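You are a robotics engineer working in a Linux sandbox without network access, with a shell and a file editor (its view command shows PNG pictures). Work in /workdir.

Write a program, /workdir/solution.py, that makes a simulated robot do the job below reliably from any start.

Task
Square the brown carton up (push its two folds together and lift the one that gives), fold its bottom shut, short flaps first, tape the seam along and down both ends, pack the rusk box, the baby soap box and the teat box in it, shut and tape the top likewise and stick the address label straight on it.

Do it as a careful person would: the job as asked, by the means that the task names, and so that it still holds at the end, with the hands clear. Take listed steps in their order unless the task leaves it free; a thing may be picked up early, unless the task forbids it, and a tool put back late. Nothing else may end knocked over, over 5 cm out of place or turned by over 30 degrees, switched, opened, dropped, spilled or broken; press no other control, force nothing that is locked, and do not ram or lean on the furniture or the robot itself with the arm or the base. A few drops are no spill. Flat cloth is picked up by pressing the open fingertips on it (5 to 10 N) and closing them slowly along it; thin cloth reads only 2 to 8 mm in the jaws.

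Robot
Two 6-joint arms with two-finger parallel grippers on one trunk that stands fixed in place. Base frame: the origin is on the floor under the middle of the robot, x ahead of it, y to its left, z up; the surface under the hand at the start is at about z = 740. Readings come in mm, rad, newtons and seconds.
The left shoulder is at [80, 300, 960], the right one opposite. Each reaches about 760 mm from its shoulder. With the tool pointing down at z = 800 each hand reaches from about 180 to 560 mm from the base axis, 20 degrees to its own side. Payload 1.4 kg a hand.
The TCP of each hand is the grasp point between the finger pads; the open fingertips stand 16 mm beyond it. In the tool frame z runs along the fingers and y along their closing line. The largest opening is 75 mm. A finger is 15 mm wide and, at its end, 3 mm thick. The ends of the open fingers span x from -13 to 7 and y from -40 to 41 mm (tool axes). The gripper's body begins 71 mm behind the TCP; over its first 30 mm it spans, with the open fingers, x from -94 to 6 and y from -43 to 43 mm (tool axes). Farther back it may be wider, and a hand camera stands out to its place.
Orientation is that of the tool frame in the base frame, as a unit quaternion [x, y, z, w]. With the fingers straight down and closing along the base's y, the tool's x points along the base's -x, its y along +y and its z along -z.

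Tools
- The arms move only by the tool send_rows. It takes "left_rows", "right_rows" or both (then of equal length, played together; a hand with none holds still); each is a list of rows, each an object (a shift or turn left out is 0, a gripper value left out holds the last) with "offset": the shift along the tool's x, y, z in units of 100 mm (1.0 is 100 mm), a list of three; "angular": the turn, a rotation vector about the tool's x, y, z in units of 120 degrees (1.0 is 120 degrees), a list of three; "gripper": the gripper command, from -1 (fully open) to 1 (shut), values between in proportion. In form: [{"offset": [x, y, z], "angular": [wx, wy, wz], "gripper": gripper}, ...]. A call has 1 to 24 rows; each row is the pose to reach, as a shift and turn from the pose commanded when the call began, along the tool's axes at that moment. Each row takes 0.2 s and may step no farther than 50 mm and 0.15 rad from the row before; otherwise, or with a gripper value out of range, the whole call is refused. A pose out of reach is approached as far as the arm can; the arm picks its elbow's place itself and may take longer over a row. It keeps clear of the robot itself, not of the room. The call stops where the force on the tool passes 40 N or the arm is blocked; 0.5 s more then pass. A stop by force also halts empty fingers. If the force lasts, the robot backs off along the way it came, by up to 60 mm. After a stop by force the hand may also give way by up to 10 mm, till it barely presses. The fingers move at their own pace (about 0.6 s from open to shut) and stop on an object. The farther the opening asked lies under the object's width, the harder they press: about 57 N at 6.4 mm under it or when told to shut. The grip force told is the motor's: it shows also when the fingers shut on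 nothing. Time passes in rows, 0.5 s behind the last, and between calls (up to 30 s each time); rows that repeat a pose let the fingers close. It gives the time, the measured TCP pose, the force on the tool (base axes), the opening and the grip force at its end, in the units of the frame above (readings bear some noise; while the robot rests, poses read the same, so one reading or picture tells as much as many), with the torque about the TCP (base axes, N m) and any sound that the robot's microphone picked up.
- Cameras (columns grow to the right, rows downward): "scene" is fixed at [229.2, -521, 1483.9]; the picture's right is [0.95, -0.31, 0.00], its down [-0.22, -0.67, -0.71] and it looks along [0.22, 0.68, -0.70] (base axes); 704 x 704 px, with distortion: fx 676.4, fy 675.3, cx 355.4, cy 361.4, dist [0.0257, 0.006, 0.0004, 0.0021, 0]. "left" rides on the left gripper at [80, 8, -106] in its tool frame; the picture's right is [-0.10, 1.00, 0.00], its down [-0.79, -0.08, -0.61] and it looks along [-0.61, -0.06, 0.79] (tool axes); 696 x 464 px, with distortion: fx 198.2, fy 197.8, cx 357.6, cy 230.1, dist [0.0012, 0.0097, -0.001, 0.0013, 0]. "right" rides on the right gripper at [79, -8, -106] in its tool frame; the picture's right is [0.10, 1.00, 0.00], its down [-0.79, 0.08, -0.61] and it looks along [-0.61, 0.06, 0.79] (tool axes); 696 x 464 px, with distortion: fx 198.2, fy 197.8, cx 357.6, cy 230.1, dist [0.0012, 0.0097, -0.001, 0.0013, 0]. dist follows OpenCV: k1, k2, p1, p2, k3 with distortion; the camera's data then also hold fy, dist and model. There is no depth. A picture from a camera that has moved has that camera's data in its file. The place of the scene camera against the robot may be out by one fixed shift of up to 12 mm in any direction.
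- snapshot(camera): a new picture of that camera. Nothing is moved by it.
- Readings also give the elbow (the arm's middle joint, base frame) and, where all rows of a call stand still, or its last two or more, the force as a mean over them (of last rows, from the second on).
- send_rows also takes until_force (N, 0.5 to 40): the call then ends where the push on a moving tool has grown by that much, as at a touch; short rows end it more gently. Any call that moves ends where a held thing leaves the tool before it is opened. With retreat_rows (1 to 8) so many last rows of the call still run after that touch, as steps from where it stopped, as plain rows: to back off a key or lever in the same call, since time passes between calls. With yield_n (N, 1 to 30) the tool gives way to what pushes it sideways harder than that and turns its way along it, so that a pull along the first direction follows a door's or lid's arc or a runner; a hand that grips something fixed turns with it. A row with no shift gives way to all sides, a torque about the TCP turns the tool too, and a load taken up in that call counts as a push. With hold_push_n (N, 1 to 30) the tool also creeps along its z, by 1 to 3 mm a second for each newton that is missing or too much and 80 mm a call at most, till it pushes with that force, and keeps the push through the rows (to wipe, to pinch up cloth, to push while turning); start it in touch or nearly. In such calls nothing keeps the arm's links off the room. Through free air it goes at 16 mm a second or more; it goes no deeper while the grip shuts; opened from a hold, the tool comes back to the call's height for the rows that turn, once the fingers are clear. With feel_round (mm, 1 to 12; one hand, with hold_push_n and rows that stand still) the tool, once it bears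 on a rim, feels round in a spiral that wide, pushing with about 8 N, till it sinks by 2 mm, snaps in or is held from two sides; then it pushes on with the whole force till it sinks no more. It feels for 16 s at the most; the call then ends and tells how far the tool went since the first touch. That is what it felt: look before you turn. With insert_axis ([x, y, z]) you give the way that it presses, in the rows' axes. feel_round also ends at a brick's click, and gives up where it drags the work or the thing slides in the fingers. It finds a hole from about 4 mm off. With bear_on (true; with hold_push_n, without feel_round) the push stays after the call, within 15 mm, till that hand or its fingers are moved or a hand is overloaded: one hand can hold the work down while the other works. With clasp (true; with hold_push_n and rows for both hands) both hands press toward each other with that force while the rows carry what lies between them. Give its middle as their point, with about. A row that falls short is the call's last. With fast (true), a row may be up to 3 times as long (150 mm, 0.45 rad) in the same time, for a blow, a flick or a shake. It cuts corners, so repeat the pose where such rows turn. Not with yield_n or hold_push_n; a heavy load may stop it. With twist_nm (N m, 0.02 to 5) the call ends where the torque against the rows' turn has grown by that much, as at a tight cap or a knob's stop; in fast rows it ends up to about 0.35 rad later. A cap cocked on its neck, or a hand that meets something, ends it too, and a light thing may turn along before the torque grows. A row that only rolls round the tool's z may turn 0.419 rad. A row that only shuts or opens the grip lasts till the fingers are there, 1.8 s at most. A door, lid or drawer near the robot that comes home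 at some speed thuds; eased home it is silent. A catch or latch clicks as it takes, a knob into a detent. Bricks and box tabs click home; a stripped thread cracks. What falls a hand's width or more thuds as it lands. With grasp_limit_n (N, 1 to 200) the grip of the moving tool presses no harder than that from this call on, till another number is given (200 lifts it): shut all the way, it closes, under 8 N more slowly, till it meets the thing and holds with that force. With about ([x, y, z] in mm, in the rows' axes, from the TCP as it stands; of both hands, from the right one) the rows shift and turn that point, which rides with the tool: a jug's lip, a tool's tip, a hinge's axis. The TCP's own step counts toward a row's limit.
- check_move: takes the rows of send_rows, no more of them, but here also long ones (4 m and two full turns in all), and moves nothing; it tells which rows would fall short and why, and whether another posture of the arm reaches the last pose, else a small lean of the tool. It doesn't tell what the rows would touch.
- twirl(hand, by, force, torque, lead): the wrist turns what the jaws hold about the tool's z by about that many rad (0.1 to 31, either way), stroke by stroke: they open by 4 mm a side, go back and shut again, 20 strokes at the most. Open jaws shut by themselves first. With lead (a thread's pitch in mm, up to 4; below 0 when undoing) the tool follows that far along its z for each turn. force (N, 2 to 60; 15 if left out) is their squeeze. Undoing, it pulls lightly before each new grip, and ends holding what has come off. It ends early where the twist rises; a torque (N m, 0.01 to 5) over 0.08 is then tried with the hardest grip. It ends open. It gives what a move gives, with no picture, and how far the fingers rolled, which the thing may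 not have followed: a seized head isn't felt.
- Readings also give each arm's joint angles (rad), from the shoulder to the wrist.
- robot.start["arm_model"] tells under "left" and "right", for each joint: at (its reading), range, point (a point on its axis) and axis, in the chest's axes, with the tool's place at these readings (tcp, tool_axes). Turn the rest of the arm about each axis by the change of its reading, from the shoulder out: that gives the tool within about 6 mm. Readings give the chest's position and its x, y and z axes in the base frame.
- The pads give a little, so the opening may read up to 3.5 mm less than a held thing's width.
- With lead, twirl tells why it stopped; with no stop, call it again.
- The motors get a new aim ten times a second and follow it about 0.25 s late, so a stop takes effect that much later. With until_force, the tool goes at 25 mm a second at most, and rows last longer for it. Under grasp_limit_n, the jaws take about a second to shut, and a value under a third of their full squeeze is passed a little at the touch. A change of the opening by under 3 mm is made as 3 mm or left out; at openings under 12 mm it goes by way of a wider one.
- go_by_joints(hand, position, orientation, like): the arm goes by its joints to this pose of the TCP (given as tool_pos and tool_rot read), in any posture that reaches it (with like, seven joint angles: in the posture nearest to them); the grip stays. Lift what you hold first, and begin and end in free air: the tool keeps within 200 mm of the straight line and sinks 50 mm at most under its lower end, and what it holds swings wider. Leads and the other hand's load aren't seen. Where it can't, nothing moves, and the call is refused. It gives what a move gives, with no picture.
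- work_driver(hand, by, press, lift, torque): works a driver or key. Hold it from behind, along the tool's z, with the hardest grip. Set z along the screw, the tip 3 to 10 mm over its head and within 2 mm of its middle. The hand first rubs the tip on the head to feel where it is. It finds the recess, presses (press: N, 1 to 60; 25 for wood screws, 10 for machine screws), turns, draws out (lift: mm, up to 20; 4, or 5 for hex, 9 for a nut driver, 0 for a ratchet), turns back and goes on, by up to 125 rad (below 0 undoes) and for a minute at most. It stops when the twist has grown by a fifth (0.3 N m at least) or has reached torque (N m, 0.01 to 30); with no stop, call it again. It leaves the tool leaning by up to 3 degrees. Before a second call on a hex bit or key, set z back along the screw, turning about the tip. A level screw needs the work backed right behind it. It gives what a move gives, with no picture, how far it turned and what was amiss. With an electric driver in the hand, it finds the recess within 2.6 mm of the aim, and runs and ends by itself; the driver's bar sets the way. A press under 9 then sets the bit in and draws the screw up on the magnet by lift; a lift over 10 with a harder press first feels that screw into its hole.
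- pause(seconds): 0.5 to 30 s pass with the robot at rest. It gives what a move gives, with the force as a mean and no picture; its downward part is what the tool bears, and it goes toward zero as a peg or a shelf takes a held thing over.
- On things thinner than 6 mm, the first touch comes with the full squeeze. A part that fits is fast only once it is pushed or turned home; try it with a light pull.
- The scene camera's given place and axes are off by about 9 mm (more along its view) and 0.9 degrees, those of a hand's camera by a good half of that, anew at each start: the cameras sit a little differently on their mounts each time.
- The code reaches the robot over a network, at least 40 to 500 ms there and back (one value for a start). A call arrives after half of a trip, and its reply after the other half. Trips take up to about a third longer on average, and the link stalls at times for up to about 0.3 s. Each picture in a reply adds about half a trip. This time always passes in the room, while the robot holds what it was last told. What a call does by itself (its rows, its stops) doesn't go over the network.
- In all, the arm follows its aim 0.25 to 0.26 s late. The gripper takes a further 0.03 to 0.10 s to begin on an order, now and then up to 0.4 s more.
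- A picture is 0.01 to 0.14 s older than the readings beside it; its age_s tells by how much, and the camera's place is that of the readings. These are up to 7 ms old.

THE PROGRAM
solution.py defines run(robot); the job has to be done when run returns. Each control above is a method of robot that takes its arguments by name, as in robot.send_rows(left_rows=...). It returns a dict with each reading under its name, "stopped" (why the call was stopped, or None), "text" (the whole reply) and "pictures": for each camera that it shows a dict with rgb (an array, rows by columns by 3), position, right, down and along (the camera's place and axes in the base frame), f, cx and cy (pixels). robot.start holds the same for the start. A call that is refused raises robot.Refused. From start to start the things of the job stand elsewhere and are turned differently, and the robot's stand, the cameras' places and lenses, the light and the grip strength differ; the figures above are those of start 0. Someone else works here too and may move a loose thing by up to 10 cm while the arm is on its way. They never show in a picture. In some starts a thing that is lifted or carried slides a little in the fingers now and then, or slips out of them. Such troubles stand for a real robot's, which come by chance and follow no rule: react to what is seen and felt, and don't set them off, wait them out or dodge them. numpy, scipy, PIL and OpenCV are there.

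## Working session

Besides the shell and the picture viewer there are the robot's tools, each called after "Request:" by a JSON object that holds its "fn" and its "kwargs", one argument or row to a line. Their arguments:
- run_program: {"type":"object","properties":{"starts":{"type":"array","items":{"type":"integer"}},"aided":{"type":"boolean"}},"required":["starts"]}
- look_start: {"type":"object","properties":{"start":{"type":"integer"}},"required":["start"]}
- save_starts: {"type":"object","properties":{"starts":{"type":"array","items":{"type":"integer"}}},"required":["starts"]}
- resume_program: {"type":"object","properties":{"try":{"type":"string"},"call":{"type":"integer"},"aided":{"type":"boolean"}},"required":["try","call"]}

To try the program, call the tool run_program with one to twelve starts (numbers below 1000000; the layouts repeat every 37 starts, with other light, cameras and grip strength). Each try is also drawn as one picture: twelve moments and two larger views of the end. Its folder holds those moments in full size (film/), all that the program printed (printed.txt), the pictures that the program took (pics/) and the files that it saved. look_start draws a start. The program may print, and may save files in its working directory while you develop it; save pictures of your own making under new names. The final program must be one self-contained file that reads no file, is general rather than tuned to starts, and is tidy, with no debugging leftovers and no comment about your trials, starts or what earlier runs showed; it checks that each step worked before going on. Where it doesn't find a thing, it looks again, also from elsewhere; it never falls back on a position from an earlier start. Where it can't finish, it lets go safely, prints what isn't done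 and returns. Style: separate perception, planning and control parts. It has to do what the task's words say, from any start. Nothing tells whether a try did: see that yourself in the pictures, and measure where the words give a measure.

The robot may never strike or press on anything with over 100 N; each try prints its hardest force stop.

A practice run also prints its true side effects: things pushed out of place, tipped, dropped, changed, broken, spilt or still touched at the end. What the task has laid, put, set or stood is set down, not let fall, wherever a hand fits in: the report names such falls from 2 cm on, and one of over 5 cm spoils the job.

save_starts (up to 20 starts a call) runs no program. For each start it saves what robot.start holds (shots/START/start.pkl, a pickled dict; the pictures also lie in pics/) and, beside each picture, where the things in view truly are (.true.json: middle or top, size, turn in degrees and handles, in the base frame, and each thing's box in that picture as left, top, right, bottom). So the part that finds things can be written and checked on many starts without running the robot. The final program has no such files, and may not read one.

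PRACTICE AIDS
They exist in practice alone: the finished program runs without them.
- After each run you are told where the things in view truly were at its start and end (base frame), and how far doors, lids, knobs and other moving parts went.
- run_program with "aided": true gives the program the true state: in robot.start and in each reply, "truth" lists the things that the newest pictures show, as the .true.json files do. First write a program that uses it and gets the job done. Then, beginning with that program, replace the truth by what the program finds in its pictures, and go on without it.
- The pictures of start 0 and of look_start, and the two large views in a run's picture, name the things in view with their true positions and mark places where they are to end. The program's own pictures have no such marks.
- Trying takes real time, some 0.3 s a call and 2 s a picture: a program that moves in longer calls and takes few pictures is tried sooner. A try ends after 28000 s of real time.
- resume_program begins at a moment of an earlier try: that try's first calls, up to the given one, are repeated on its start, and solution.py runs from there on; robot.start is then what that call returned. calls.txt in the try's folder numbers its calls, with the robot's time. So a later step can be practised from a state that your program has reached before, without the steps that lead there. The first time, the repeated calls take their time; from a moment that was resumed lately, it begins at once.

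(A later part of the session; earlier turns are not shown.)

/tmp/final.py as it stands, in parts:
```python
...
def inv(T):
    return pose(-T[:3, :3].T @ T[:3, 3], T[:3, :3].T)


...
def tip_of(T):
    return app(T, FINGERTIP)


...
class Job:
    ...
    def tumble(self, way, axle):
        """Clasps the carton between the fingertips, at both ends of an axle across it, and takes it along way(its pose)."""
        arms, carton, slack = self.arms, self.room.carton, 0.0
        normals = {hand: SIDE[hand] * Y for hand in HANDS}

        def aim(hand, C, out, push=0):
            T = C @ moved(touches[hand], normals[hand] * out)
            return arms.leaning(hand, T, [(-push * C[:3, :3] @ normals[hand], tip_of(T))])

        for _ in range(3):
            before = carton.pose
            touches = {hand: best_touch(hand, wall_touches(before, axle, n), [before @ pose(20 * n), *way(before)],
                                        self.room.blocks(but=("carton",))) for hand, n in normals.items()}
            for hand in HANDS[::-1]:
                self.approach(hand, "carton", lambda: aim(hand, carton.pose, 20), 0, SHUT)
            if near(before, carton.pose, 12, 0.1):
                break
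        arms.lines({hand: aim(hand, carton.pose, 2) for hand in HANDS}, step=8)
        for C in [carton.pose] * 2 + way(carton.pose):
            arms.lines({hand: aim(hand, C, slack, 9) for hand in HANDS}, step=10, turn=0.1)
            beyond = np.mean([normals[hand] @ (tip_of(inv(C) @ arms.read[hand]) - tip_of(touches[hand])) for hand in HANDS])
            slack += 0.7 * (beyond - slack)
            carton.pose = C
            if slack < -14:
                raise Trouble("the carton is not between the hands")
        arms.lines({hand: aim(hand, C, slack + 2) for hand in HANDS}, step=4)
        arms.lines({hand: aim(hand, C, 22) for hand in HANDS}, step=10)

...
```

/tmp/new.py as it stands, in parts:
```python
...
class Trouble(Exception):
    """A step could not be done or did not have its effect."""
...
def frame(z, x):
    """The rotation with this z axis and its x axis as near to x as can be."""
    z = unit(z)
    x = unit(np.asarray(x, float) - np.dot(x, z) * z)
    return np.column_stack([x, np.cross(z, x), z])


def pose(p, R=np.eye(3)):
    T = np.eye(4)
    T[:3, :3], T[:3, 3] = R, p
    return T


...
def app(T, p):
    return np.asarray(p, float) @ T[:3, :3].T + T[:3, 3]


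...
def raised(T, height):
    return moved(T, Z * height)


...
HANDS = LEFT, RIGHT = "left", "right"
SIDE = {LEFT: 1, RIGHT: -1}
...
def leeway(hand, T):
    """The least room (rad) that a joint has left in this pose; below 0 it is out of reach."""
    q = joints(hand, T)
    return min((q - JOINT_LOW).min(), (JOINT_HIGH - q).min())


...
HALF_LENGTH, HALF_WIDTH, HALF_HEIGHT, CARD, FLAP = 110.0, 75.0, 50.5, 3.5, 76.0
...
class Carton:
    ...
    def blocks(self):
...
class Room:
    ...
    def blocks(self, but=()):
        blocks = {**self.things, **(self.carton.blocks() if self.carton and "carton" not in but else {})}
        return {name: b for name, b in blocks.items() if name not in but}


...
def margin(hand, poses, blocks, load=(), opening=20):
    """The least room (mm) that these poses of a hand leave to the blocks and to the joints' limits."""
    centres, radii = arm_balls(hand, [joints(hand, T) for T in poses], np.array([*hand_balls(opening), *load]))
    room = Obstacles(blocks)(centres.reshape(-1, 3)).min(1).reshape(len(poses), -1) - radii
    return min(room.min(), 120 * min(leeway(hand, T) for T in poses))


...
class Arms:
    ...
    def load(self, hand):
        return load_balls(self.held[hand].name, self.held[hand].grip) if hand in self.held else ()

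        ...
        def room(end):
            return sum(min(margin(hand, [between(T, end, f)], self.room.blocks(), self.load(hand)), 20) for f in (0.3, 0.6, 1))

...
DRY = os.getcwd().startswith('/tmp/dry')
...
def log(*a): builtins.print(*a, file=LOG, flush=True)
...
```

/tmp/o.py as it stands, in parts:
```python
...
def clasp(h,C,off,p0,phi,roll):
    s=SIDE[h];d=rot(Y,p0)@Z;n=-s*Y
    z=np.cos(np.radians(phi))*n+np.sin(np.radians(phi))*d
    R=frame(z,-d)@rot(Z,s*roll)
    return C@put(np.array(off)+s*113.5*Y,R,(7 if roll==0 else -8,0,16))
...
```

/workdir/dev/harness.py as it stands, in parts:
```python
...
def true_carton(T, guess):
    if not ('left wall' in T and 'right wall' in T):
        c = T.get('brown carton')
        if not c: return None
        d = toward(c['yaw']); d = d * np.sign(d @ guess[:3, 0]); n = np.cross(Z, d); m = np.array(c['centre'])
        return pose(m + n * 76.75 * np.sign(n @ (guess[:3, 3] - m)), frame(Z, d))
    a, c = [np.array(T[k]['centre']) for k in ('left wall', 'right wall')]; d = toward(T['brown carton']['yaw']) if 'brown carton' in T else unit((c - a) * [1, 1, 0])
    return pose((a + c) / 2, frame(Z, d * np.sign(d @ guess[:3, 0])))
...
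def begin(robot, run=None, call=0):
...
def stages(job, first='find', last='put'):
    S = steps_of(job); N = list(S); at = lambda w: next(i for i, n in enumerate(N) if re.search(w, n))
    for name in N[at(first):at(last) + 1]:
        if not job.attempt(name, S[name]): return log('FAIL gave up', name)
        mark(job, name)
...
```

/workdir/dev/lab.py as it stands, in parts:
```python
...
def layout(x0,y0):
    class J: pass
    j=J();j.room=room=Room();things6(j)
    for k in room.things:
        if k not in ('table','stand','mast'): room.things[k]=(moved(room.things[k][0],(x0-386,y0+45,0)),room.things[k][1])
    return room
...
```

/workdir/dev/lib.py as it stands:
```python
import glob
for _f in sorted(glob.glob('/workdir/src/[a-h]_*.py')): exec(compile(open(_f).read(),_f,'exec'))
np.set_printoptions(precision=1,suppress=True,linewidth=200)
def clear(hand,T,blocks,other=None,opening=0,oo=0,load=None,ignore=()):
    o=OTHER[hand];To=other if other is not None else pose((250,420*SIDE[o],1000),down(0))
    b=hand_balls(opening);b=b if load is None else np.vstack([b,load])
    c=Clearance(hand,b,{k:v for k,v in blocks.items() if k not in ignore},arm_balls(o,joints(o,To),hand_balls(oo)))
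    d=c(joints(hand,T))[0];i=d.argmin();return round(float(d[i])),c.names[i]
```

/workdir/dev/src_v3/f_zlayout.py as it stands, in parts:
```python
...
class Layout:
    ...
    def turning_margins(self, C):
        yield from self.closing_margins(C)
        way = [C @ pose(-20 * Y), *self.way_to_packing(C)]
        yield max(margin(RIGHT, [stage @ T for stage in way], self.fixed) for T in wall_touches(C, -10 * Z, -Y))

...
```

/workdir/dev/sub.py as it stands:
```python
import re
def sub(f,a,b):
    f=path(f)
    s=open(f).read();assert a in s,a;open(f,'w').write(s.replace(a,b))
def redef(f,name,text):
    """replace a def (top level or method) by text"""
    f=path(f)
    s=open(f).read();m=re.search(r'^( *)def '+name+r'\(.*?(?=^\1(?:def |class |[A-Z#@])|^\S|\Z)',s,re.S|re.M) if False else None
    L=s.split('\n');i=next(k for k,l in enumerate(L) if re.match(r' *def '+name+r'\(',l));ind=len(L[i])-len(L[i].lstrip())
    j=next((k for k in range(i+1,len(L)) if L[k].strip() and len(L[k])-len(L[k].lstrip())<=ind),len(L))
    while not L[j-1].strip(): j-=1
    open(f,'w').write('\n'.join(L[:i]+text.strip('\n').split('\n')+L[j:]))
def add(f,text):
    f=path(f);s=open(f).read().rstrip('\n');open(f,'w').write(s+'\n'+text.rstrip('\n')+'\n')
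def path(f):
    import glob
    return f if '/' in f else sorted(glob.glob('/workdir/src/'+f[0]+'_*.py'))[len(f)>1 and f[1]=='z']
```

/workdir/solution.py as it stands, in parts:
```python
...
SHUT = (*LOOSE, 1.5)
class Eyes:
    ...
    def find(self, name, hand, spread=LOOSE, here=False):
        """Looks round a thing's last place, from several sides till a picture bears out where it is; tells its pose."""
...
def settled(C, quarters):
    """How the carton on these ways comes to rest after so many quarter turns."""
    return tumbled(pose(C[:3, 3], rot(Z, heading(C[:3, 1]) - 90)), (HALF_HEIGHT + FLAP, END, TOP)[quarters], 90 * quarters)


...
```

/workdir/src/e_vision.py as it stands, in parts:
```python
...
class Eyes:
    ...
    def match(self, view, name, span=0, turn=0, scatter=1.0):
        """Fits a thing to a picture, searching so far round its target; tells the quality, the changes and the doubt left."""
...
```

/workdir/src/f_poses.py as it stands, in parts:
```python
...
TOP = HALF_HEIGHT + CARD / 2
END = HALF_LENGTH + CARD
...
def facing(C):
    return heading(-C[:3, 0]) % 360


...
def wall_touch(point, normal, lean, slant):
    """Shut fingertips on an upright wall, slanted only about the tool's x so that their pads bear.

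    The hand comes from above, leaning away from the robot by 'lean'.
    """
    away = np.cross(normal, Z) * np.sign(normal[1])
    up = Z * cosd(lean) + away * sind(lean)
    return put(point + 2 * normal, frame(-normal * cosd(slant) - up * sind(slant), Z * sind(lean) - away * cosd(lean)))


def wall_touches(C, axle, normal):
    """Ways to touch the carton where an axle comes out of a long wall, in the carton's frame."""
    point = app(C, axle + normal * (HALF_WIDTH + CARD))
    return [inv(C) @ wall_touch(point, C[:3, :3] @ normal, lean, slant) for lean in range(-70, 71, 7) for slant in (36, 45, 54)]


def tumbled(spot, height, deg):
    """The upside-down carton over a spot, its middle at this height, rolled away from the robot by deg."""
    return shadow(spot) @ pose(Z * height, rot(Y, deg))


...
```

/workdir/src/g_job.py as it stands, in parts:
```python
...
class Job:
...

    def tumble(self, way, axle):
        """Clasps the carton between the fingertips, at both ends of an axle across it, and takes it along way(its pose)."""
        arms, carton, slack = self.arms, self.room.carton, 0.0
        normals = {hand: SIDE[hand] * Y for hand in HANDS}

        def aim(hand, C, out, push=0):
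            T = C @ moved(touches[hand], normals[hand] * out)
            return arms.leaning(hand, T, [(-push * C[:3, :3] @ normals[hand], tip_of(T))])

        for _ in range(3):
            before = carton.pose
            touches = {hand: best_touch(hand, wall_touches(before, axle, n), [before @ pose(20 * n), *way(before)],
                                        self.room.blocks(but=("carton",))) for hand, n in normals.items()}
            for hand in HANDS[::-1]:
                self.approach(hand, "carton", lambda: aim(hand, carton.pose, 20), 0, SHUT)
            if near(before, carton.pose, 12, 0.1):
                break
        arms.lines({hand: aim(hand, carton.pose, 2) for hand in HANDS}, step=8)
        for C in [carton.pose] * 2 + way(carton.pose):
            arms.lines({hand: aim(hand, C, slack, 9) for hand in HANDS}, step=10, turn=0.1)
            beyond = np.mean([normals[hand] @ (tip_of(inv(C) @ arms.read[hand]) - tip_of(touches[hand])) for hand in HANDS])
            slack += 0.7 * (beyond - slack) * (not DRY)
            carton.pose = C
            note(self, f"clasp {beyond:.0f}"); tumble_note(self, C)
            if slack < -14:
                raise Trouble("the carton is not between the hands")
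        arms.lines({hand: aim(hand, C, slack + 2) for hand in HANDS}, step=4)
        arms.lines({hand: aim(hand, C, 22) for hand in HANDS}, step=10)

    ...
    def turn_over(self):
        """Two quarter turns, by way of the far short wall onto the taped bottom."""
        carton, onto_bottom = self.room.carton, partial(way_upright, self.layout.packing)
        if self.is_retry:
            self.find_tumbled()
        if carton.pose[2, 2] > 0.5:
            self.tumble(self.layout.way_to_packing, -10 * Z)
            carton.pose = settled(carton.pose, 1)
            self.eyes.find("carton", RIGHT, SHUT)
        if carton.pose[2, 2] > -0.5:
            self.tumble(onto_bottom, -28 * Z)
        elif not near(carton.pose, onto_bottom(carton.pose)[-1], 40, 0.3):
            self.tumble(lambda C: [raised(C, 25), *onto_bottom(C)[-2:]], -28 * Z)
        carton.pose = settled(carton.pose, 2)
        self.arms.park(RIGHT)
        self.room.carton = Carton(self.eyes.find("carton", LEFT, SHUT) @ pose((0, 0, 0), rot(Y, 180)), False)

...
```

```bash
cd /workdir && cat > dev/touchq.py <<'EOF'
import sys, glob, pickle
exec(open('/workdir/dev/lib.py').read())
import __main__
def up(stages): return lambda spot, C: [raised(C, 12)] + [tumbled(spot, *s) for s in stages]
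V4 = up([(END+20,90),(145,120),(125,150),(78,180),(TOP-1,180)]); V5 = up([(END+26,90),(152,120),(131,150),(80,180),(TOP-1,180)])
opts = [(lean, slant) for lean in range(-70, 71, 7) for slant in (36, 45, 54)]
for d in sorted(glob.glob('/workdir/runs/09[56]_*') + glob.glob('/workdir/runs/100_*')):
    fs = sorted(glob.glob(d + '/state_*.pkl'), key=lambda f: int(f.split('_')[-1][:-4]))
    if len(fs) < 7: continue
    st = pickle.load(open(fs[6], 'rb')); P = st['job']['layout']['packing']; C = tumbled(P, END, 90); out = []
    for way in V4, V5:
        for h in HANDS:
            n = SIDE[h] * Y; Ts = wall_touches(C, -28 * Z, n)
            m = [margin(h, [c @ T for c in [C @ pose(20 * n), *way(P, C)]], st['things'], opening=0) for T in Ts]
            out.append((opts[int(np.argmax(m))], round(max(m))))
    print(d[14:], P[:2, 3], round(facing(P)), out)
EOF
python3 dev/touchq.py
```

```text
095_start1 [360. -42.] 185 [((-56, 36), 17), ((-63, 36), 24), ((-56, 36), 17), ((-63, 36), 24)]
095_start14 [360. -42.] 185 [((-63, 36), 13), ((-63, 36), 24), ((-63, 36), 13), ((-63, 36), 24)]
095_start15 [360. -42.] 185 [((-56, 36), 17), ((-63, 36), 24), ((-56, 36), 17), ((-63, 36), 24)]
095_start17 [360. -42.] 185 [((-63, 36), 13), ((-63, 36), 24), ((-63, 36), 13), ((-63, 36), 24)]
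095_start18 [360. -42.] 185 [((-56, 36), 17), ((-63, 36), 24), ((-56, 36), 17), ((-63, 36), 24)]
095_start19 [360. -42.] 185 [((-63, 36), 13), ((-63, 36), 24), ((-63, 36), 13), ((-63, 36), 24)]
095_start21 [360. -42.] 185 [((-56, 36), 14), ((-63, 36), 24), ((-56, 36), 14), ((-63, 36), 24)]
095_start22 [360. -42.] 185 [((-63, 36), 13), ((-63, 36), 24), ((-63, 36), 13), ((-63, 36), 24)]
096_start14 [360. -42.] 185 [((-63, 36), 13), ((-63, 36), 24), ((-63, 36), 13), ((-63, 36), 24)]
096_start23 [360. -42.] 185 [((-63, 36), 13), ((-63, 36), 24), ((-63, 36), 13), ((-63, 36), 24)]
096_start26 [360. -42.] 185 [((-63, 36), 13), ((-63, 36), 24), ((-63, 36), 13), ((-63, 36), 24)]
096_start28 [360. -42.] 185 [((-63, 36), 13), ((-63, 36), 24), ((-63, 36), 13), ((-63, 36), 24)]
096_start33 [375. -57.] 190 [((-63, 36), 18), ((-70, 45), 23), ((-63, 36), 18), ((-70, 45), 22)]
100_start1 [360. -42.] 185 [((-56, 36), 17), ((-63, 36), 24), ((-56, 36), 17), ((-63, 36), 24)]
100_start24 [360. -42.] 185 [((-63, 36), 13), ((-63, 36), 24), ((-63, 36), 13), ((-63, 36), 24)]
100_start27 [360. -42.] 185 [((-63, 36), 13), ((-63, 36), 24), ((-63, 36), 13), ((-63, 36), 24)]
100_start29 [360. -42.] 185 [((-63, 36), 13), ((-63, 36), 24), ((-63, 36), 13), ((-63, 36), 24)]
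100_start31 [360. -42.] 185 [((-63, 36), 13), ((-63, 36), 24), ((-63, 36), 13), ((-63, 36), 24)]
100_start32 [360. -42.] 185 [((-63, 36), 12), ((-63, 36), 24), ((-63, 36), 12), ((-63, 36), 24)]
100_start35 [360. -42.] 185 [((-56, 36), 17), ((-63, 36), 24), ((-56, 36), 17), ((-63, 36), 24)]
100_start36 [360. -42.] 185 [((-63, 36), 13), ((-63, 36), 24), ((-63, 36), 13), ((-63, 36), 24)]
```

```bash
cd /workdir && for f in runs/09[56]_*/log.txt runs/100_*/log.txt; do echo "$f $(grep -A1 clasp $f | grep -v '^--' | tail -16 | awk '/clasp/ {c=$3; next} {m=""; if (match($0,/back wall\[[^]]*\]/)) m=substr($0,RSTART+9,RLENGTH-9); n=""; if (match($0,/brown carton\[[^]]*\]/)) n=substr($0,RSTART+12,RLENGTH-12); k++; if (k==2||k==4||k==5||k==7) printf " %s:%s%s", c, m, n}')"; done | cut -c6-
```

```text
095_start1/log.txt  -4:[0,77,4][0,-76,6] -4:[10,77,7][4,-77,6] -4:[17,77,4][12,-77,5] -4:[3,77,16][1,-77,19]
095_start14/log.txt  -4:[0,77,3][0,-77,5] -4:[6,77,3][4,-77,6] -4:[15,76,10][8,-78,8] -4:[13,75,14][6,-78,13]
095_start15/log.txt  -3:[0,78,6][0,-76,8] -3:[8,75,11][6,-78,10] -4:[35,77,9][32,-77,11] -4:[12,75,26][11,-78,26]
095_start17/log.txt  -4:[0,77,3][0,-76,4] -4:[6,77,4][4,-77,5] -4:[16,77,5][8,-77,5] -4:[17,76,8][8,-78,10]
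095_start18/log.txt  -4:[0,79,6][0,-75,11] -4:[16,76,14][8,-77,11] -5:[52,78,-5][48,-75,-1] -4:[28,79,26][24,-75,26]
095_start19/log.txt  -4:[0,78,4][0,-76,4] -4:[6,79,4][2,-75,4] -4:[8,78,4][5,-75,3] -3:[8,78,7][3,-76,9]
095_start21/log.txt  -4:[0,76,2][0,-79,3] -4:[6,75,3][4,-79,4] -4:[45,77,7][41,-77,11] -4:[28,75,26][22,-79,26]
095_start22/log.txt  -5:[0,75,4][0,-79,6] -5:[6,76,3][4,-78,6] -4:[15,75,6][10,-79,5] -4:[14,74,5][7,-79,8]
096_start1/log.txt 
096_start14/log.txt  -4:[0,76,2][0,-77,6] -4:[6,76,3][4,-77,6] -4:[15,76,10][8,-77,7] -3:[13,75,12][6,-78,14]
096_start17/log.txt 
096_start23/log.txt  -4:[0,77,6][0,-77,8] -4:[8,79,5][4,-75,7] -4:[15,79,5][10,-75,6] -4:[13,76,6][8,-77,6]
096_start26/log.txt  -5:[0,77,4][0,-76,4] -4:[6,78,1][4,-75,2] -4:[12,77,7][8,-76,5] -4:[12,77,10][5,-76,8]
096_start27/log.txt 
096_start28/log.txt  -4:[0,76,4][0,-77,5] -4:[6,77,5][4,-77,4] -4:[11,77,5][8,-76,5] -3:[8,76,7][5,-78,9]
096_start33/log.txt  -4:[0,75,3][0,-79,3] -4:[6,76,1][4,-78,3] -4:[11,76,3][5,-78,3] -4:[12,74,10][5,-79,9]
100_start1/log.txt  -4:[0,75,7][0,-78,8] -4:[10,75,11][4,-78,6] -4:[25,75,1][20,-78,-1] -4:[4,77,12][4,-77,14]
100_start14/log.txt  -5:[-2,77,-74][3,-77,-74] -6:[-12,77,-80][-4,-77,-80] -6:[0,78,-81][6,-76,-80] -12:[90,75,-100][92,-78,-97]
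100_start17/log.txt 
100_start24/log.txt  -5:[0,78,8][0,-76,10] -5:[8,78,7][6,-77,6] -5:[15,78,5][12,-76,6] -5:[11,76,11][9,-78,13]
100_start27/log.txt  -4:[0,75,12][0,-80,5] -4:[10,76,12][2,-78,4] -4:[13,77,13][7,-77,11] -4:[10,75,13][7,-79,10]
100_start29/log.txt  -4:[0,77,4][0,-77,5] -4:[6,77,4][4,-77,7] -4:[17,76,8][10,-77,8] -4:[17,76,12][9,-79,12]
100_start31/log.txt  -3:[0,73,10][0,-80,4] -3:[8,75,10][2,-78,3] -3:[17,75,8][13,-78,4] -3:[10,75,11][8,-78,12]
100_start32/log.txt  -4:[0,76,5][0,-78,6] -4:[6,78,4][2,-76,5] -4:[26,76,3][19,-77,2] -4:[10,76,12][5,-78,13]
100_start34/log.txt 
100_start35/log.txt  -4:[0,75,3][0,-78,4] -3:[12,76,6][6,-78,4] -3:[14,75,6][8,-78,2] -4:[13,75,6][5,-79,5]
100_start36/log.txt  -5:[0,76,6][0,-78,6] -5:[8,78,4][4,-76,5] -5:[11,76,6][6,-77,8] -5:[15,75,11][4,-79,10]
```

```bash
cd /workdir && for s in 095_start18 095_start21 095_start15 095_start19; do echo $s; grep -A1 clasp runs/$s/log.txt | grep -v '^--' | tail -16 | paste - - | sed -E 's/ (bb|fb|lb|rb)=[0-9]+//g; s/ d\[[^]]*\] [-0-9.]+deg t[0-9]+//; s/left wall/L/; s/right wall/R/; s/back wall/B/; s/brown carton/F/; s/\s+/ /g'; done
```

```text
095_start18
[702] clasp -4 Le[1,6,-7]F[3,-11,-4] Re[5,-6,-4]F[1,9,-1] lw=87 L[-111,-3,7] R[112,7,7] B[0,79,5] F[0,-75,8]
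[703] clasp -4 Le[3,9,-9]F[5,-15,-5] Re[8,-8,-5]F[3,13,-3] lw=87 L[-111,-3,8] R[112,7,8] B[0,79,6] F[0,-75,11]
[704] clasp -4 Le[3,10,-11]F[5,-16,-5] Re[9,-9,-7]F[0,9,0] lw=87 L[-104,1,14] B[10,77,13] F[4,-77,11]
[705] clasp -4 Le[4,11,-13]F[1,-9,-1] Re[10,-10,-7]F[1,13,-1] lw=87 L[-100,0,23] B[16,76,14] F[8,-77,11]
[708] clasp -5 Le[0,9,-13]F[0,-7,1] Re[8,-9,-10]F[-1,8,1] lw=87 L[-42,1,61] B[52,78,-5] F[48,-75,-1]
[710] clasp -4 Le[-3,8,-8]F[0,-9,-1] Re[1,-10,-11]F[-1,9,0] lw=87 L[-46,2,57] B[50,79,-4] F[48,-74,1]
[712] clasp -4 Le[-4,7,-6]F[1,-10,0] Re[-4,-10,-6]F[-1,10,-1] lw=87 L[-86,0,26] B[28,79,26] F[24,-75,26]
[714] clasp -5 Le[-4,7,-3]F[0,-11,-2] Re[-3,-10,-5]F[-2,11,-3] lw=87 L[-86,0,-1] R[137,3,-1] B[28,79,-1] F[24,-75,-1]
095_start21
[482] clasp -3 Le[2,8,-9]F[4,-11,-3] Re[6,-6,-4]F[1,8,-1] R[112,4,0] B[0,76,0] F[0,-78,1]
[483] clasp -4 Le[4,10,-9]F[4,-13,-3] Re[9,-8,-4]F[3,16,-4] R[112,3,3] B[0,76,2] F[0,-79,3]
[484] clasp -4 Le[3,11,-14]F[2,-11,-1] Re[9,-9,-6]F[2,13,-2] R[116,2,1] B[6,76,1] F[2,-78,3]
[484] clasp -4 Le[4,11,-15]F[0,-7,1] Re[11,-10,-6]F[1,13,-2] R[116,2,2] B[6,75,3] F[4,-79,4]
[486] clasp -4 Le[1,11,-14]F[0,-9,0] Re[6,-9,-9]F[0,10,-1] R[143,0,-41] B[45,77,7] F[41,-77,11]
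[488] clasp -3 Le[0,8,-10]F[0,-9,0] Re[3,-10,-12]F[-1,8,1] R[142,1,-32] B[41,77,10] F[39,-76,17]
[490] clasp -4 Le[-2,6,-7]F[0,-7,0] Re[-4,-11,-8]F[0,10,0] R[137,-2,26] B[28,75,26] F[22,-79,26]
[491] clasp -3 Le[-2,7,-4]F[0,-11,-2] Re[-4,-12,-6]F[-2,12,-2] R[137,-2,-1] B[28,75,-1] F[22,-79,-1]
095_start15
[593] clasp -3 Le[2,8,-9]F[3,-11,-3] Re[7,-6,-3]F[3,12,-3] lw=89 L[-112,-2,5] R[112,2,5] B[0,77,5] F[0,-77,6]
[594] clasp -3 Le[4,10,-11]F[4,-15,-4] Re[9,-7,-3]F[2,12,-2] lw=89 L[-112,-1,7] R[112,3,8] B[0,78,6] F[0,-76,8]
[595] clasp -4 Le[5,11,-13]F[-1,-6,2] Re[8,-9,-5]F[4,16,-4] lw=89 L[-106,1,9] R[118,-2,7] B[8,76,10] F[4,-77,7]
[596] clasp -3 Le[5,11,-12]F[1,-10,-1] Re[12,-10,-7]F[-2,7,2] lw=89 L[-104,-1,12] R[118,-1,9] B[8,75,11] F[6,-78,10]
[598] clasp -4 Le[1,10,-13]F[0,-8,1] Re[8,-9,-9]F[0,10,0] lw=89 L[-63,0,66] R[131,0,-46] B[35,77,9] F[32,-77,11]
[600] clasp -4 Le[0,8,-12]F[0,-5,3] Re[5,-10,-12]F[-1,9,1] lw=89 L[-65,0,65] R[131,0,-42] B[33,76,11] F[32,-77,13]
[602] clasp -4 Le[-4,6,-6]F[2,-7,0] Re[-2,-12,-8]F[-1,12,-2] lw=89 L[-100,-2,26] R[123,0,26] B[12,75,26] F[11,-78,26]
[603] clasp -4 Le[-3,6,-6]F[1,-8,0] Re[-2,-11,-6]F[-2,12,-3] lw=89 L[-100,-2,-1] R[123,0,-1] B[12,75,-1] F[11,-78,-1]
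095_start19
[573] clasp -3 Le[3,7,-9]F[0,-6,0] Re[7,-7,-5]F[1,10,-1] lw=88 L[-112,-1,1] R[111,5,0] B[0,78,1] F[0,-75,0]
[574] clasp -4 Le[6,9,-9]F[-1,-6,1] Re[11,-9,-5]F[2,13,-2] lw=88 L[-112,-2,4] R[111,4,4] B[0,78,4] F[0,-76,4]
[575] clasp -4 Le[5,11,-14]F[-2,-4,2] Re[10,-9,-6]F[0,9,0] lw=88 L[-108,2,4] R[115,3,2] B[6,79,3] F[2,-75,3]
[576] clasp -4 Le[6,12,-15]F[-1,-7,1] Re[11,-9,-7]F[-3,5,3] lw=88 L[-108,2,5] R[116,3,2] B[6,79,4] F[2,-75,4]
[578] clasp -4 Le[2,11,-14]F[0,-8,1] Re[7,-10,-11]F[-2,6,3] lw=88 L[-105,1,15] R[118,3,-8] B[8,78,4] F[5,-75,3]
[579] clasp -3 Le[0,8,-9]F[0,-10,-1] Re[3,-10,-14]F[-1,7,3] lw=88 L[-105,1,18] R[117,3,-10] B[7,79,2] F[5,-74,5]
[581] clasp -3 Le[-1,7,-8]F[0,-8,1] Re[-3,-12,-14]F[0,8,2] lw=88 L[-106,2,22] R[116,1,-6] B[8,78,7] F[3,-76,9]
[582] clasp -3 Le[-2,7,-7]F[0,-9,0] Re[-4,-11,-9]F[0,10,0] lw=88 L[-111,1,-1] R[113,2,-1] B[3,79,-1] F[0,-75,-1]
```

```bash
cd /workdir && cat > dev/touchq.py <<'EOF'
import sys, glob, pickle
exec(open('/workdir/dev/lib.py').read())
def up(stages): return lambda spot, C: [raised(C, 12)] + [tumbled(spot, *s) for s in stages]
V4 = up([(END+20,90),(145,120),(125,150),(78,180),(TOP-1,180)])
opts = [(lean, slant) for lean in range(-70, 71, 7) for slant in (36, 45, 54)]
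def why(h, poses, blocks):
    r = {(k, i): margin(h, [T], {k: b}, opening=0) + .01 for k, b in blocks.items() for i, T in enumerate(poses)}
    r.update({('joint', i): 120 * leeway(h, T) for i, T in enumerate(poses)})
    k = min(r, key=r.get); return k[0][:4] + str(k[1])
seen = set()
for d in sorted(glob.glob('/workdir/runs/09[0-9]_*') + glob.glob('/workdir/runs/10[0-9]_*'), reverse=True):
    fs = sorted(glob.glob(d + '/state_*.pkl'), key=lambda f: int(f.split('_')[-1][:-4]))
    lay = int(d.split('start')[1]) % 37
    if len(fs) < 7 or lay in seen: continue
    st = next((s for s in (pickle.load(open(f, 'rb')) for f in fs) if s['carton'] and s['carton']['taped'] and s['carton']['other_end_open']), None)
    if not st: continue
    seen.add(lay); P = st['job']['layout']['packing']; C = tumbled(P, END, 90); out = []
    for axle in -28, -16, -10, -4:
        for h in HANDS:
            n = SIDE[h] * Y; Ts = wall_touches(C, axle * Z, n); W = [C @ pose(20 * n), *V4(P, C)]
            m = [margin(h, [c @ T for c in W], st['things'], opening=0) for T in Ts]; i = int(np.argmax(m))
            out.append(f'{opts[i][0]},{opts[i][1]}:{max(m):.0f}{why(h, [c @ Ts[i] for c in W], st["things"])}')
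        out.append('|')
    print(lay, *out)
EOF
python3 dev/touchq.py
```

```text
0 -56,36:17stan0 -63,36:24join1 | -56,36:24tabl6 -63,36:29join1 | -56,45:24stan0 -63,36:28tabl6 | -56,45:24tabl6 -70,36:27join1 |
33 -63,36:18join0 -70,45:23join5 | -56,36:24tabl6 -70,45:26gun0 | -63,45:26join0 -70,54:22join1 | -70,54:27join0 -70,54:25join1 |
16 -56,36:17stan0 -63,36:24join1 | -63,36:18join0 -63,36:29join1 | -56,45:20baby6 -63,36:28tabl6 | -63,54:23stan0 -70,36:27join1 |
15 -56,36:17stan0 -63,36:24join1 | -63,36:18join0 -63,36:29join1 | -63,45:19join0 -63,36:28tabl6 | -63,54:23stan0 -70,36:27join1 |
36 -63,36:13join0 -63,36:24join1 | -63,45:16baby6 -63,36:29join1 | -63,54:17stan0 -63,36:28tabl6 | -70,54:18join0 -70,36:27join1 |
35 -56,36:17stan0 -63,36:24join1 | -56,36:19feed6 -63,36:29join1 | -56,45:24stan0 -63,36:28tabl6 | -63,54:23stan0 -70,36:27join1 |
32 -63,36:12rusk6 -63,36:24join1 | -63,45:17join0 -63,36:29join1 | -63,54:17stan0 -63,36:28tabl6 | -63,54:21rusk6 -70,36:27join1 |
31 -63,36:13join0 -63,36:24join1 | -63,45:17join0 -63,36:29join1 | -63,45:18rusk6 -63,36:28tabl6 | -63,54:23stan0 -70,36:27join1 |
29 -63,36:13join0 -63,36:24join1 | -63,45:16baby6 -63,36:29join1 | -63,54:17stan0 -63,36:28tabl6 | -70,54:18join0 -70,36:27join1 |
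27 -63,36:13join0 -63,36:24join1 | -63,45:17join0 -63,36:29join1 | -63,54:17stan0 -63,36:28tabl6 | -63,54:23stan0 -70,36:27join1 |
24 -63,36:13join0 -63,36:24join1 | -63,45:16baby6 -63,36:29join1 | -63,54:17stan0 -63,36:28tabl6 | -70,54:18join0 -70,36:27join1 |
1 -56,36:17stan0 -63,36:24join1 | -56,36:24tabl6 -63,36:29join1 | -56,45:24stan0 -63,36:28tabl6 | -56,45:24tabl6 -70,36:27join1 |
28 -63,36:13join0 -63,36:24join1 | -63,45:16baby6 -63,36:29join1 | -63,54:17stan0 -63,36:28tabl6 | -70,54:18join0 -70,36:27join1 |
26 -63,36:13join0 -63,36:24join1 | -63,45:17join0 -63,36:29join1 | -63,54:17stan0 -63,36:28tabl6 | -63,54:21rusk6 -70,36:27join1 |
23 -63,36:13join0 -63,36:24join1 | -63,45:17join0 -63,36:29join1 | -63,54:17stan0 -63,36:28tabl6 | -63,54:23stan0 -70,36:27join1 |
14 -63,36:13join0 -63,36:24join1 | -70,54:14join0 -63,36:29join1 | -70,54:16join0 -63,36:28tabl6 | -70,54:12labe6 -70,36:27join1 |
22 -63,36:13join0 -63,36:24join1 | -63,45:17join0 -63,36:29join1 | -63,54:17stan0 -63,36:28tabl6 | -63,54:23stan0 -70,36:27join1 |
21 -56,36:14rusk6 -63,36:24join1 | -56,45:18stan0 -63,36:29join1 | -63,45:19join0 -63,36:28tabl6 | -63,54:22baby6 -70,36:27join1 |
19 -63,36:13join0 -63,36:24join1 | -56,45:18rusk6 -63,36:29join1 | -63,45:19join0 -63,36:28tabl6 | -63,54:23stan0 -70,36:27join1 |
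18 -56,36:17stan0 -63,36:24join1 | -56,36:24tabl6 -63,36:29join1 | -56,45:24stan0 -63,36:28tabl6 | -56,45:24tabl6 -70,36:27join1 |
17 -63,36:13join0 -63,36:24join1 | -63,45:16baby6 -63,36:29join1 | -63,54:17stan0 -63,36:28tabl6 | -70,54:18join0 -70,36:27join1 |
```

```bash
cd /workdir && cp -r src dev/src_v5 && python3 - <<'EOF'
import sys; sys.path.insert(0,'/workdir/dev')
from sub import *
sub('f', '''def wall_touches(C, axle, normal):
    """Ways to touch the carton where an axle comes out of a long wall, in the carton's frame."""
    point = app(C, axle + normal * (HALF_WIDTH + CARD))''', '''BALANCE = -10 * Z                       # the centre of mass of the carton with one end shut


def wall_touches(C, normal):
    """Ways to touch a long wall abreast of the centre of mass, so that the carton does not swing; in the carton's frame."""
    point = app(C, BALANCE + normal * (HALF_WIDTH + CARD))''')
sub('fz', 'wall_touches(C, -10 * Z, -Y)', 'wall_touches(C, -Y)')
sub('g', '''    def tumble(self, way, axle):
        """Clasps the carton between the fingertips, at both ends of an axle across it, and takes it along way(its pose)."""
        arms, carton, slack = self.arms, self.room.carton, 0.0''', '''    def tumble(self, way):
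        """Clasps the carton's long walls between the fingertips and takes it along way(its pose)."""
        arms, carton, slack, least = self.arms, self.room.carton, 0.0, -15''')
sub('g', 'wall_touches(before, axle, n)', 'wall_touches(before, n)')
sub('g', '''            if slack < -14:
                raise Trouble("the carton is not between the hands")
''', '''            if beyond < least and not DRY:
                raise Trouble("the carton is not between the hands")
            least = max(least, beyond - 5)
''')
sub('g', 'self.tumble(self.layout.way_to_packing, -10 * Z)', 'self.tumble(self.layout.way_to_packing)')
sub('g', 'self.tumble(onto_bottom, -28 * Z)', 'self.tumble(onto_bottom)')
sub('g', '*onto_bottom(C)[-2:]], -28 * Z)', '*onto_bottom(C)[-2:]])')
sub('g', 'clasp {beyond:.0f}', 'clasp {beyond:.1f}')
EOF
python3 - <<'EOF'
import glob,re
import numpy as np
# how far 'beyond' ever fell under its running maximum within one clasp, in all logged runs
for f in sorted(glob.glob('/workdir/runs/*/log.txt')):
    if int(f.split('/')[-2][:3])<85: continue
    L=[(int(m[1]),float(m[2])) for m in (re.match(r'\[(\d+)\] clasp (-?[\d.]+)',l) for l in open(f)) if m]
    G=[]
    for t,b in L:
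        if not G or t-G[-1][-1][0]>9: G.append([])
        G[-1].append((t,b))
    for g in G:
        b=np.array([x[1] for x in g]); d=(np.maximum.accumulate(b)-b).max()
        if d>=3: print(f.split('/')[-2],b.astype(int).tolist())
EOF
grep "==" runs/095_start{18,21,15}/log.txt | grep "tape the bottom"; grep -n "tumble" runs/095_start{18,21,15}/who.txt | awk '{print $1}' | sed 's/.*start//' | tr '\n' ' ' | cut -c1-100;  for s in 18 21 15; do grep "turn_over" runs/095_start$s/who.txt | grep -v tumble | head -3; done
```

```text
085_start3 [-4, -4, -4, -10, -13, -7, -5]
092_start1 [-6, -7, -7, -1, -8, -4, -4, -4]
094_start50 [-3, -3, -3, -4, -3, -9, -5, -4]
100_start14 [-5, -6, -6, -5, -5, -13, -28]
100_start14 [-5, -6, -6, -6, -5, -12, -24]
135_start575634 [-6, -8, -8, -8, -8, -7, -6, -6, -6, -31]
runs/095_start18/log.txt:== tape the bottom: call 284 t 628
runs/095_start21/log.txt:== tape the bottom: call 227 t 431
runs/095_start15/log.txt:== tape the bottom: call 279 t 534
18/who.txt:285:285 18/who.txt:286:286 18/who.txt:287:287 18/who.txt:288:288 18/who.txt:289:289 18/wh
305 676 send_rows turn_over:2049 attempt:1699 
306 676 snapshot turn_over:2049 attempt:1699 
330 720 send_rows turn_over:2053 attempt:1699 
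246 466 send_rows turn_over:2049 attempt:1699 
247 466 snapshot turn_over:2049 attempt:1699 
265 496 send_rows turn_over:2053 attempt:1699 
300 576 send_rows turn_over:2049 attempt:1699 
301 576 snapshot turn_over:2049 attempt:1699 
319 608 send_rows turn_over:2053 attempt:1699 
```

```bash
cd /workdir && cat > dev/clasp.sh <<'EOF'
#!/bin/bash
# clasp.sh N DIR...: the last N clasp lines
n=$1; shift
for d in "$@"; do echo "# $(basename $d)"; grep -A1 clasp $d/log.txt | grep -v '^--' | paste - - | tail -$n | sed -E 's/ (bb|fb|lb|rb|lw)=[0-9]+//g; s/ [LR]e\[[^]]*\]//g; s/ d\[[^]]*\] [-0-9.]+deg t[0-9]+//; s/left wall/L/; s/right wall/R/; s/back wall/B/; s/brown carton/F/; s/\s+/ /g'; grep -E "TROUBLE|FAIL" $d/log.txt; done
EOF
chmod +x dev/clasp.sh; dev/clasp.sh 8 runs/092_start1 runs/094_start50;  dev/clasp.sh 7 runs/085_start3
cat > trial.py <<'EOF'
def trial(robot):
    run, call = min((('095_start18', 304, 672), ('095_start21', 245, 462), ('095_start15', 299, 572)), key=lambda r: abs(r[2] - robot.start['t']))[:2]
    job = begin(robot, run, call); c = job.room.carton
    c.pose = settled(c.pose, 1); job.eyes.find("carton", RIGHT, SHUT)
    stages(job, "turn the", "turn the")
EOF
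for f in src/[a-h]_*.py dev/harness.py trial.py; do cat $f; echo; echo; done > solution.py; ls runs/095_start18/st/304.pkl runs/095_start21/st/245.pkl runs/095_start15/st/299.pkl
```

```text
# 092_start1
[677] clasp -6F[-6,-3,0]F[20,2,-9] L[-112,-1,2] B[1,76,2] F[0,-77,0]
[678] clasp -7F[-7,-4,0]F[16,3,-6] L[-109,-1,0] B[3,77,0] F[2,-75,0]
[680] clasp -7F[-7,-3,2]F[17,4,-6] L[-108,-1,-4] B[3,77,-4] F[2,-77,-2]
[683] clasp -1F[-10,-2,5]F[18,16,-11] bt=5 L[-69,32,-50] B[63,54,-20] F[-6,-84,-22]
[685] clasp -8F[-11,-2,6]F[11,16,-7] bt=9 L[-45,49,-62] B[69,29,11] F[-23,-82,-40]
[687] clasp -4F[1,-10,1]F[-2,11,-1] L[-15,5,-79] B[58,74,15] F[44,-80,8]
[689] clasp -4F[1,-11,-2]F[0,10,-3] L[10,7,-79] B[10,75,40] F[10,-78,25]
[691] clasp -4F[0,-12,-4]F[0,11,-4] L[-16,6,-80] B[-16,74,40] F[-16,-78,25]
TROUBLE @78 stopped in row 10 (right hand): the force on the tool passed its limit at 44 N (the readings are from after the stop); the commanded pose is now the m make_room:1696 slide_flat_carton:1678 lines:620 play:599
TROUBLE @310 the carton is not to be seen turn_over:1954 find:1087
TROUBLE @327 the carton is not to be seen turn_over:1956 tumble:1931 approach:1548 find:1087
TROUBLE @347 the carton is not to be seen turn_over:1956 tumble:1931 approach:1548 find:1087
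TROUBLE @362 the carton is not to be seen turn_over:1956 tumble:1931 approach:1548 find:1087
FAIL gave up turn the carton over
# 094_start50
[592] clasp -3F[1,-7,-1]F[7,21,-7] L[-112,-7,3] R[112,3,3] B[0,75,3] F[0,-79,3]
[594] clasp -3F[2,-9,-2]F[7,22,-7] L[-112,-7,6] R[112,3,5] B[0,75,5] F[0,-78,6]
[595] clasp -3F[0,-6,1]F[3,16,-3] L[-106,-2,6] R[118,1,2] B[8,76,3] F[4,-77,6]
[596] clasp -4F[0,-7,0]F[2,14,-1] L[-106,-3,8] R[118,2,3] B[6,76,4] F[4,-78,6]
[598] clasp -3F[0,-7,2]F[-2,6,2] L[-31,0,72] R[140,4,-72] B[53,79,-4] F[54,-75,4]
[600] clasp -9F[0,-1,1]F[-1,4,0] bt=8 ft=7 L[-44,1,109] R[151,-3,-3] B[58,76,51] F[50,-77,55]
[602] clasp -5F[2,-15,-2]F[-2,13,-3] ft=5 L[-92,1,26] R[132,-3,26] B[24,76,26] F[16,-77,26]
[604] clasp -4F[1,-11,-2]F[-1,13,-1] L[-90,-3,-1] R[133,-2,-1] B[25,74,-1] F[18,-80,-1]
# 085_start3
[539] clasp -4F[0,-5,0]F[0,7,0] L[-112,-3,0] R[112,2,1] B[0,76,1] F[0,-77,1]
[540] clasp -4F[-1,-6,1]F[2,12,-2] L[-112,-3,4] R[112,2,4] B[0,76,5] F[0,-77,4]
[541] clasp -4F[-6,1,5]F[-1,9,-1] L[-108,0,5] R[116,1,3] B[6,77,5] F[4,-78,3]
[543] clasp -10F[-3,4,4]F[-1,2,1] bt=7 ft=7 L[47,-6,104] R[159,7,-89] B[102,77,10] F[104,-77,5]
[545] clasp -13F[0,-7,-1]F[-1,7,-1] bt=9 ft=11 L[-21,-4,97] R[172,6,-15] B[73,78,42] F[76,-76,40]
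[547] clasp -7F[0,-20,-4]F[-1,18,-7] bt=6 ft=14 L[-67,-3,26] R[156,6,26] B[43,78,26] F[46,-75,26]
[548] clasp -5F[1,-15,-3]F[0,14,-2] ft=6 L[-66,-3,-1] R[157,2,-1] B[46,76,-1] F[45,-77,-1]
FAIL Trouble('the baby soap box does not stay in its place') pack:1585 pick:1553 approach:1221
runs/095_start15/st/299.pkl
runs/095_start18/st/304.pkl
runs/095_start21/st/245.pkl
```

```bash
cd /workdir && python3 - <<'EOF'
import sys; sys.path.insert(0,'/workdir/dev')
from sub import *
sub('g', 'arms, carton, slack, least = self.arms, self.room.carton, 0.0, -15', 'arms, carton, slack, gaps = self.arms, self.room.carton, 0.0, []')
sub('g', '''            beyond = np.mean([normals[hand] @ (tip_of(inv(C) @ arms.read[hand]) - tip_of(touches[hand])) for hand in HANDS])
            slack += 0.7 * (beyond - slack) * (not DRY)''', '''            gaps.append(np.mean([normals[hand] @ (tip_of(inv(C) @ arms.read[hand]) - tip_of(touches[hand])) for hand in HANDS]))
            slack += 0.7 * (gaps[-1] - slack) * (not DRY)''')
sub('g', '''            if beyond < least and not DRY:
                raise Trouble("the carton is not between the hands")
            least = max(least, beyond - 5)
''', '''            if gaps[-1] < max(gaps[0] - 6, -15) and not DRY:
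                raise Trouble("the carton is not between the hands")
''')
sub('g', 'clasp {beyond:.1f}', 'clasp {gaps[-1]:.1f}')
EOF
for f in src/[a-h]_*.py dev/harness.py trial.py; do cat $f; echo; echo; done > solution.py; cat dev/final.py
```

```text
"""final.py: src without the dev instrumentation -> solution.py"""
import re,glob,ast,sys
text="\n\n\n".join(open(f).read().strip("\n") for f in sorted(glob.glob('/workdir/src/[a-h]_*.py')))+"\n"
text=re.sub(r"(?m)^ *(\w*note|log|mark)\(.*\n","",text)
text=re.sub(r"(?m)^ *self\.names = .*\n","",text)
for a,b in ((" and not DRY or DRY and run > 20",""),("not DRY and ",""),(" and not DRY",""),("DRY or ","")): text=text.replace(a,b)
text=re.sub(r"= \(([^\n]*)\) \* \(not DRY\)\n",lambda m:("= "+m[1]+"\n") if m[1].count("(")==m[1].count(")") and m[1].find(")")>=m[1].find("(") and not re.search(r"\) \* \(",m[1]) else m[0],text)
text=text.replace(" * (not DRY)","")
assert "DRY" not in text,re.findall(".*DRY.*",text)
tree=ast.parse(text)
out=sys.argv[1] if len(sys.argv)>1 else '/workdir/solution.py'
open(out,'w').write(text)
# unused names
names=set()
for n in tree.body:
    if isinstance(n,(ast.FunctionDef,ast.ClassDef)):
        names.add(n.name)
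        if isinstance(n,ast.ClassDef): names|={m.name for m in n.body if isinstance(m,ast.FunctionDef)}
    elif isinstance(n,ast.Assign): names|={x.id for t in n.targets for x in ast.walk(t) if isinstance(x,ast.Name)}
    elif isinstance(n,(ast.Import,ast.ImportFrom)): names|={a.asname or a.name for a in n.names}
print("unused:",[n for n in names if len(re.findall(r"\b"+n+r"\b",text))<2 and not n.startswith("__")])
print(len(text.split("\n")),"lines; longest",max(map(len,text.split("\n"))))
```

Request:
{"fn": "resume_program", "kwargs": {
  "try": "095_start18",
  "call": 304,
  "aided": true
}}

```text
start 18: the program ran to its end; ended at 716 s after 22 calls; force stops 0; side effects: none; picture: runs/142_start18/film.png
truly, at the start (base frame, mm): brown carton middle [312.0, -163.0, 742.0], turned -135.0 degrees; rusk box middle [396.0, 64.0, 760.0], turned -121.0 degrees; brown carton inside top [280.0, -132.0, 818.0], turned -135.0 degrees; baby soap box middle [467.0, -15.0, 756.0], turned -135.0 degrees; teat box middle [553.0, 100.0, 760.0], turned 162.0 degrees; address label middle [573.0, -92.0, 815.0], turned -135.0 degrees; brown carton left wall middle [337.0, -139.0, 748.0], turned to 2.0 degrees (shut 90.0, open 0.0); brown carton left bottom flap middle [277.0, -79.0, 748.0], turned to 0.0 degrees (shut 90.0, open 0.0); brown carton front bottom flap middle [249.0, -101.0, 742.0], turned to 0.0 degrees (shut 90.0, open 0.0); brown carton left top flap middle [397.0, -199.0, 748.0], turned to 0.0 degrees (shut 90.0, open 0.0); brown carton front top flap middle [375.0, -226.0, 742.0], turned to 0.0 degrees (shut 90.0, open 0.0); brown carton back wall middle [206.0, -269.0, 751.0], turned to 178.0 degrees (shut 90.0, open 0.0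); brown carton back bottom flap middle [143.0, -207.0, 751.0], turned to 0.0 degrees (shut 90.0, open 0.0); brown carton back top flap middle [269.0, -332.0, 751.0], turned to 0.0 degrees (shut 90.0, open 0.0); label feeder middle [591.0, -110.0, 777.0], turned -135.0 degrees; carton leaflet middle [492.0, -481.0, 873.0], turned -134.0 degrees
truly, at the end (base frame, mm): brown carton middle [368.0, -118.0, 792.0], turned -176.0 degrees; rusk box middle [604.0, 250.0, 760.0], turned -120.0 degrees; brown carton inside top [362.0, -41.0, 748.0], turned -176.0 degrees; baby soap box middle [498.0, 250.0, 756.0], turned -135.0 degrees; teat box middle [553.0, 100.0, 760.0], turned 162.0 degrees; address label middle [573.0, -92.0, 815.0], turned -135.0 degrees; brown carton back top flap middle [350.0, 35.0, 881.0], turned to 0.8 degrees (shut 90.0, open 0.0); brown carton left top flap middle [470.0, -33.0, 877.0], turned to 0.0 degrees (shut 90.0, open 0.0); carton leaflet middle [492.0, -481.0, 873.0], turned -134.0 degrees; brown carton front top flap middle [368.0, -117.0, 881.0], turned to 0.4 degrees (shut 90.0, open 0.0); brown carton right top flap middle [248.0, -49.0, 877.0], turned to 0.5 degrees (shut 90.0, open 0.0); blue tape gun middle [263.0, -438.0, 769.0], turned -130.0 degrees; brown carton back wall middle [350.0, 35.0, 792.0], turned to 92.6 degrees (shut 90.0, open 0.0); brown carton left wall middle [470.0, -33.0, 792.0], turned to 87.4 degrees (shut 90.0, open 0.0); brown carton right wall middle [247.0, -49.0, 792.0], turned to 87.4 degrees (shut 90.0, open 0.0); brown carton back bottom flap middle [353.0, -3.0, 742.0], turned to 90.2 degrees (shut 90.0, open 0.0)
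truly, parts that move: brown carton left wall turns from 90 (shut) to 0 (open) degrees: 2 at the start, 2 to 135 on the way, 87.4 at the end; brown carton left bottom flap turns from 90 (shut) to 0 (open) degrees: 0 at the start, -9.8 to 158.6 on the way, 89.9 at the end; brown carton front bottom flap turns from 90 (shut) to 0 (open) degrees: 0 at the start, -2.2 to 90.3 on the way, 90.2 at the end; brown carton left top flap turns from 90 (shut) to 0 (open) degrees: 0 at the start, 0 to 0 on the way, 0 at the end; brown carton front top flap turns from 90 (shut) to 0 (open) degrees: 0 at the start, -0.4 to 1.5 on the way, 0.4 at the end; brown carton back wall turns from 90 (shut) to 0 (open) degrees: 178 at the start, 45 to 178 on the way, 92.6 at the end; brown carton back bottom flap turns from 90 (shut) to 0 (open) degrees: 0 at the start, -1.1 to 90.3 on the way, 90.2 at the end; brown carton back top flap turns from 90 (shut) to 0 (open) degrees: 0 at the start, 0 to 2 on the way, 0.8 at the end
```

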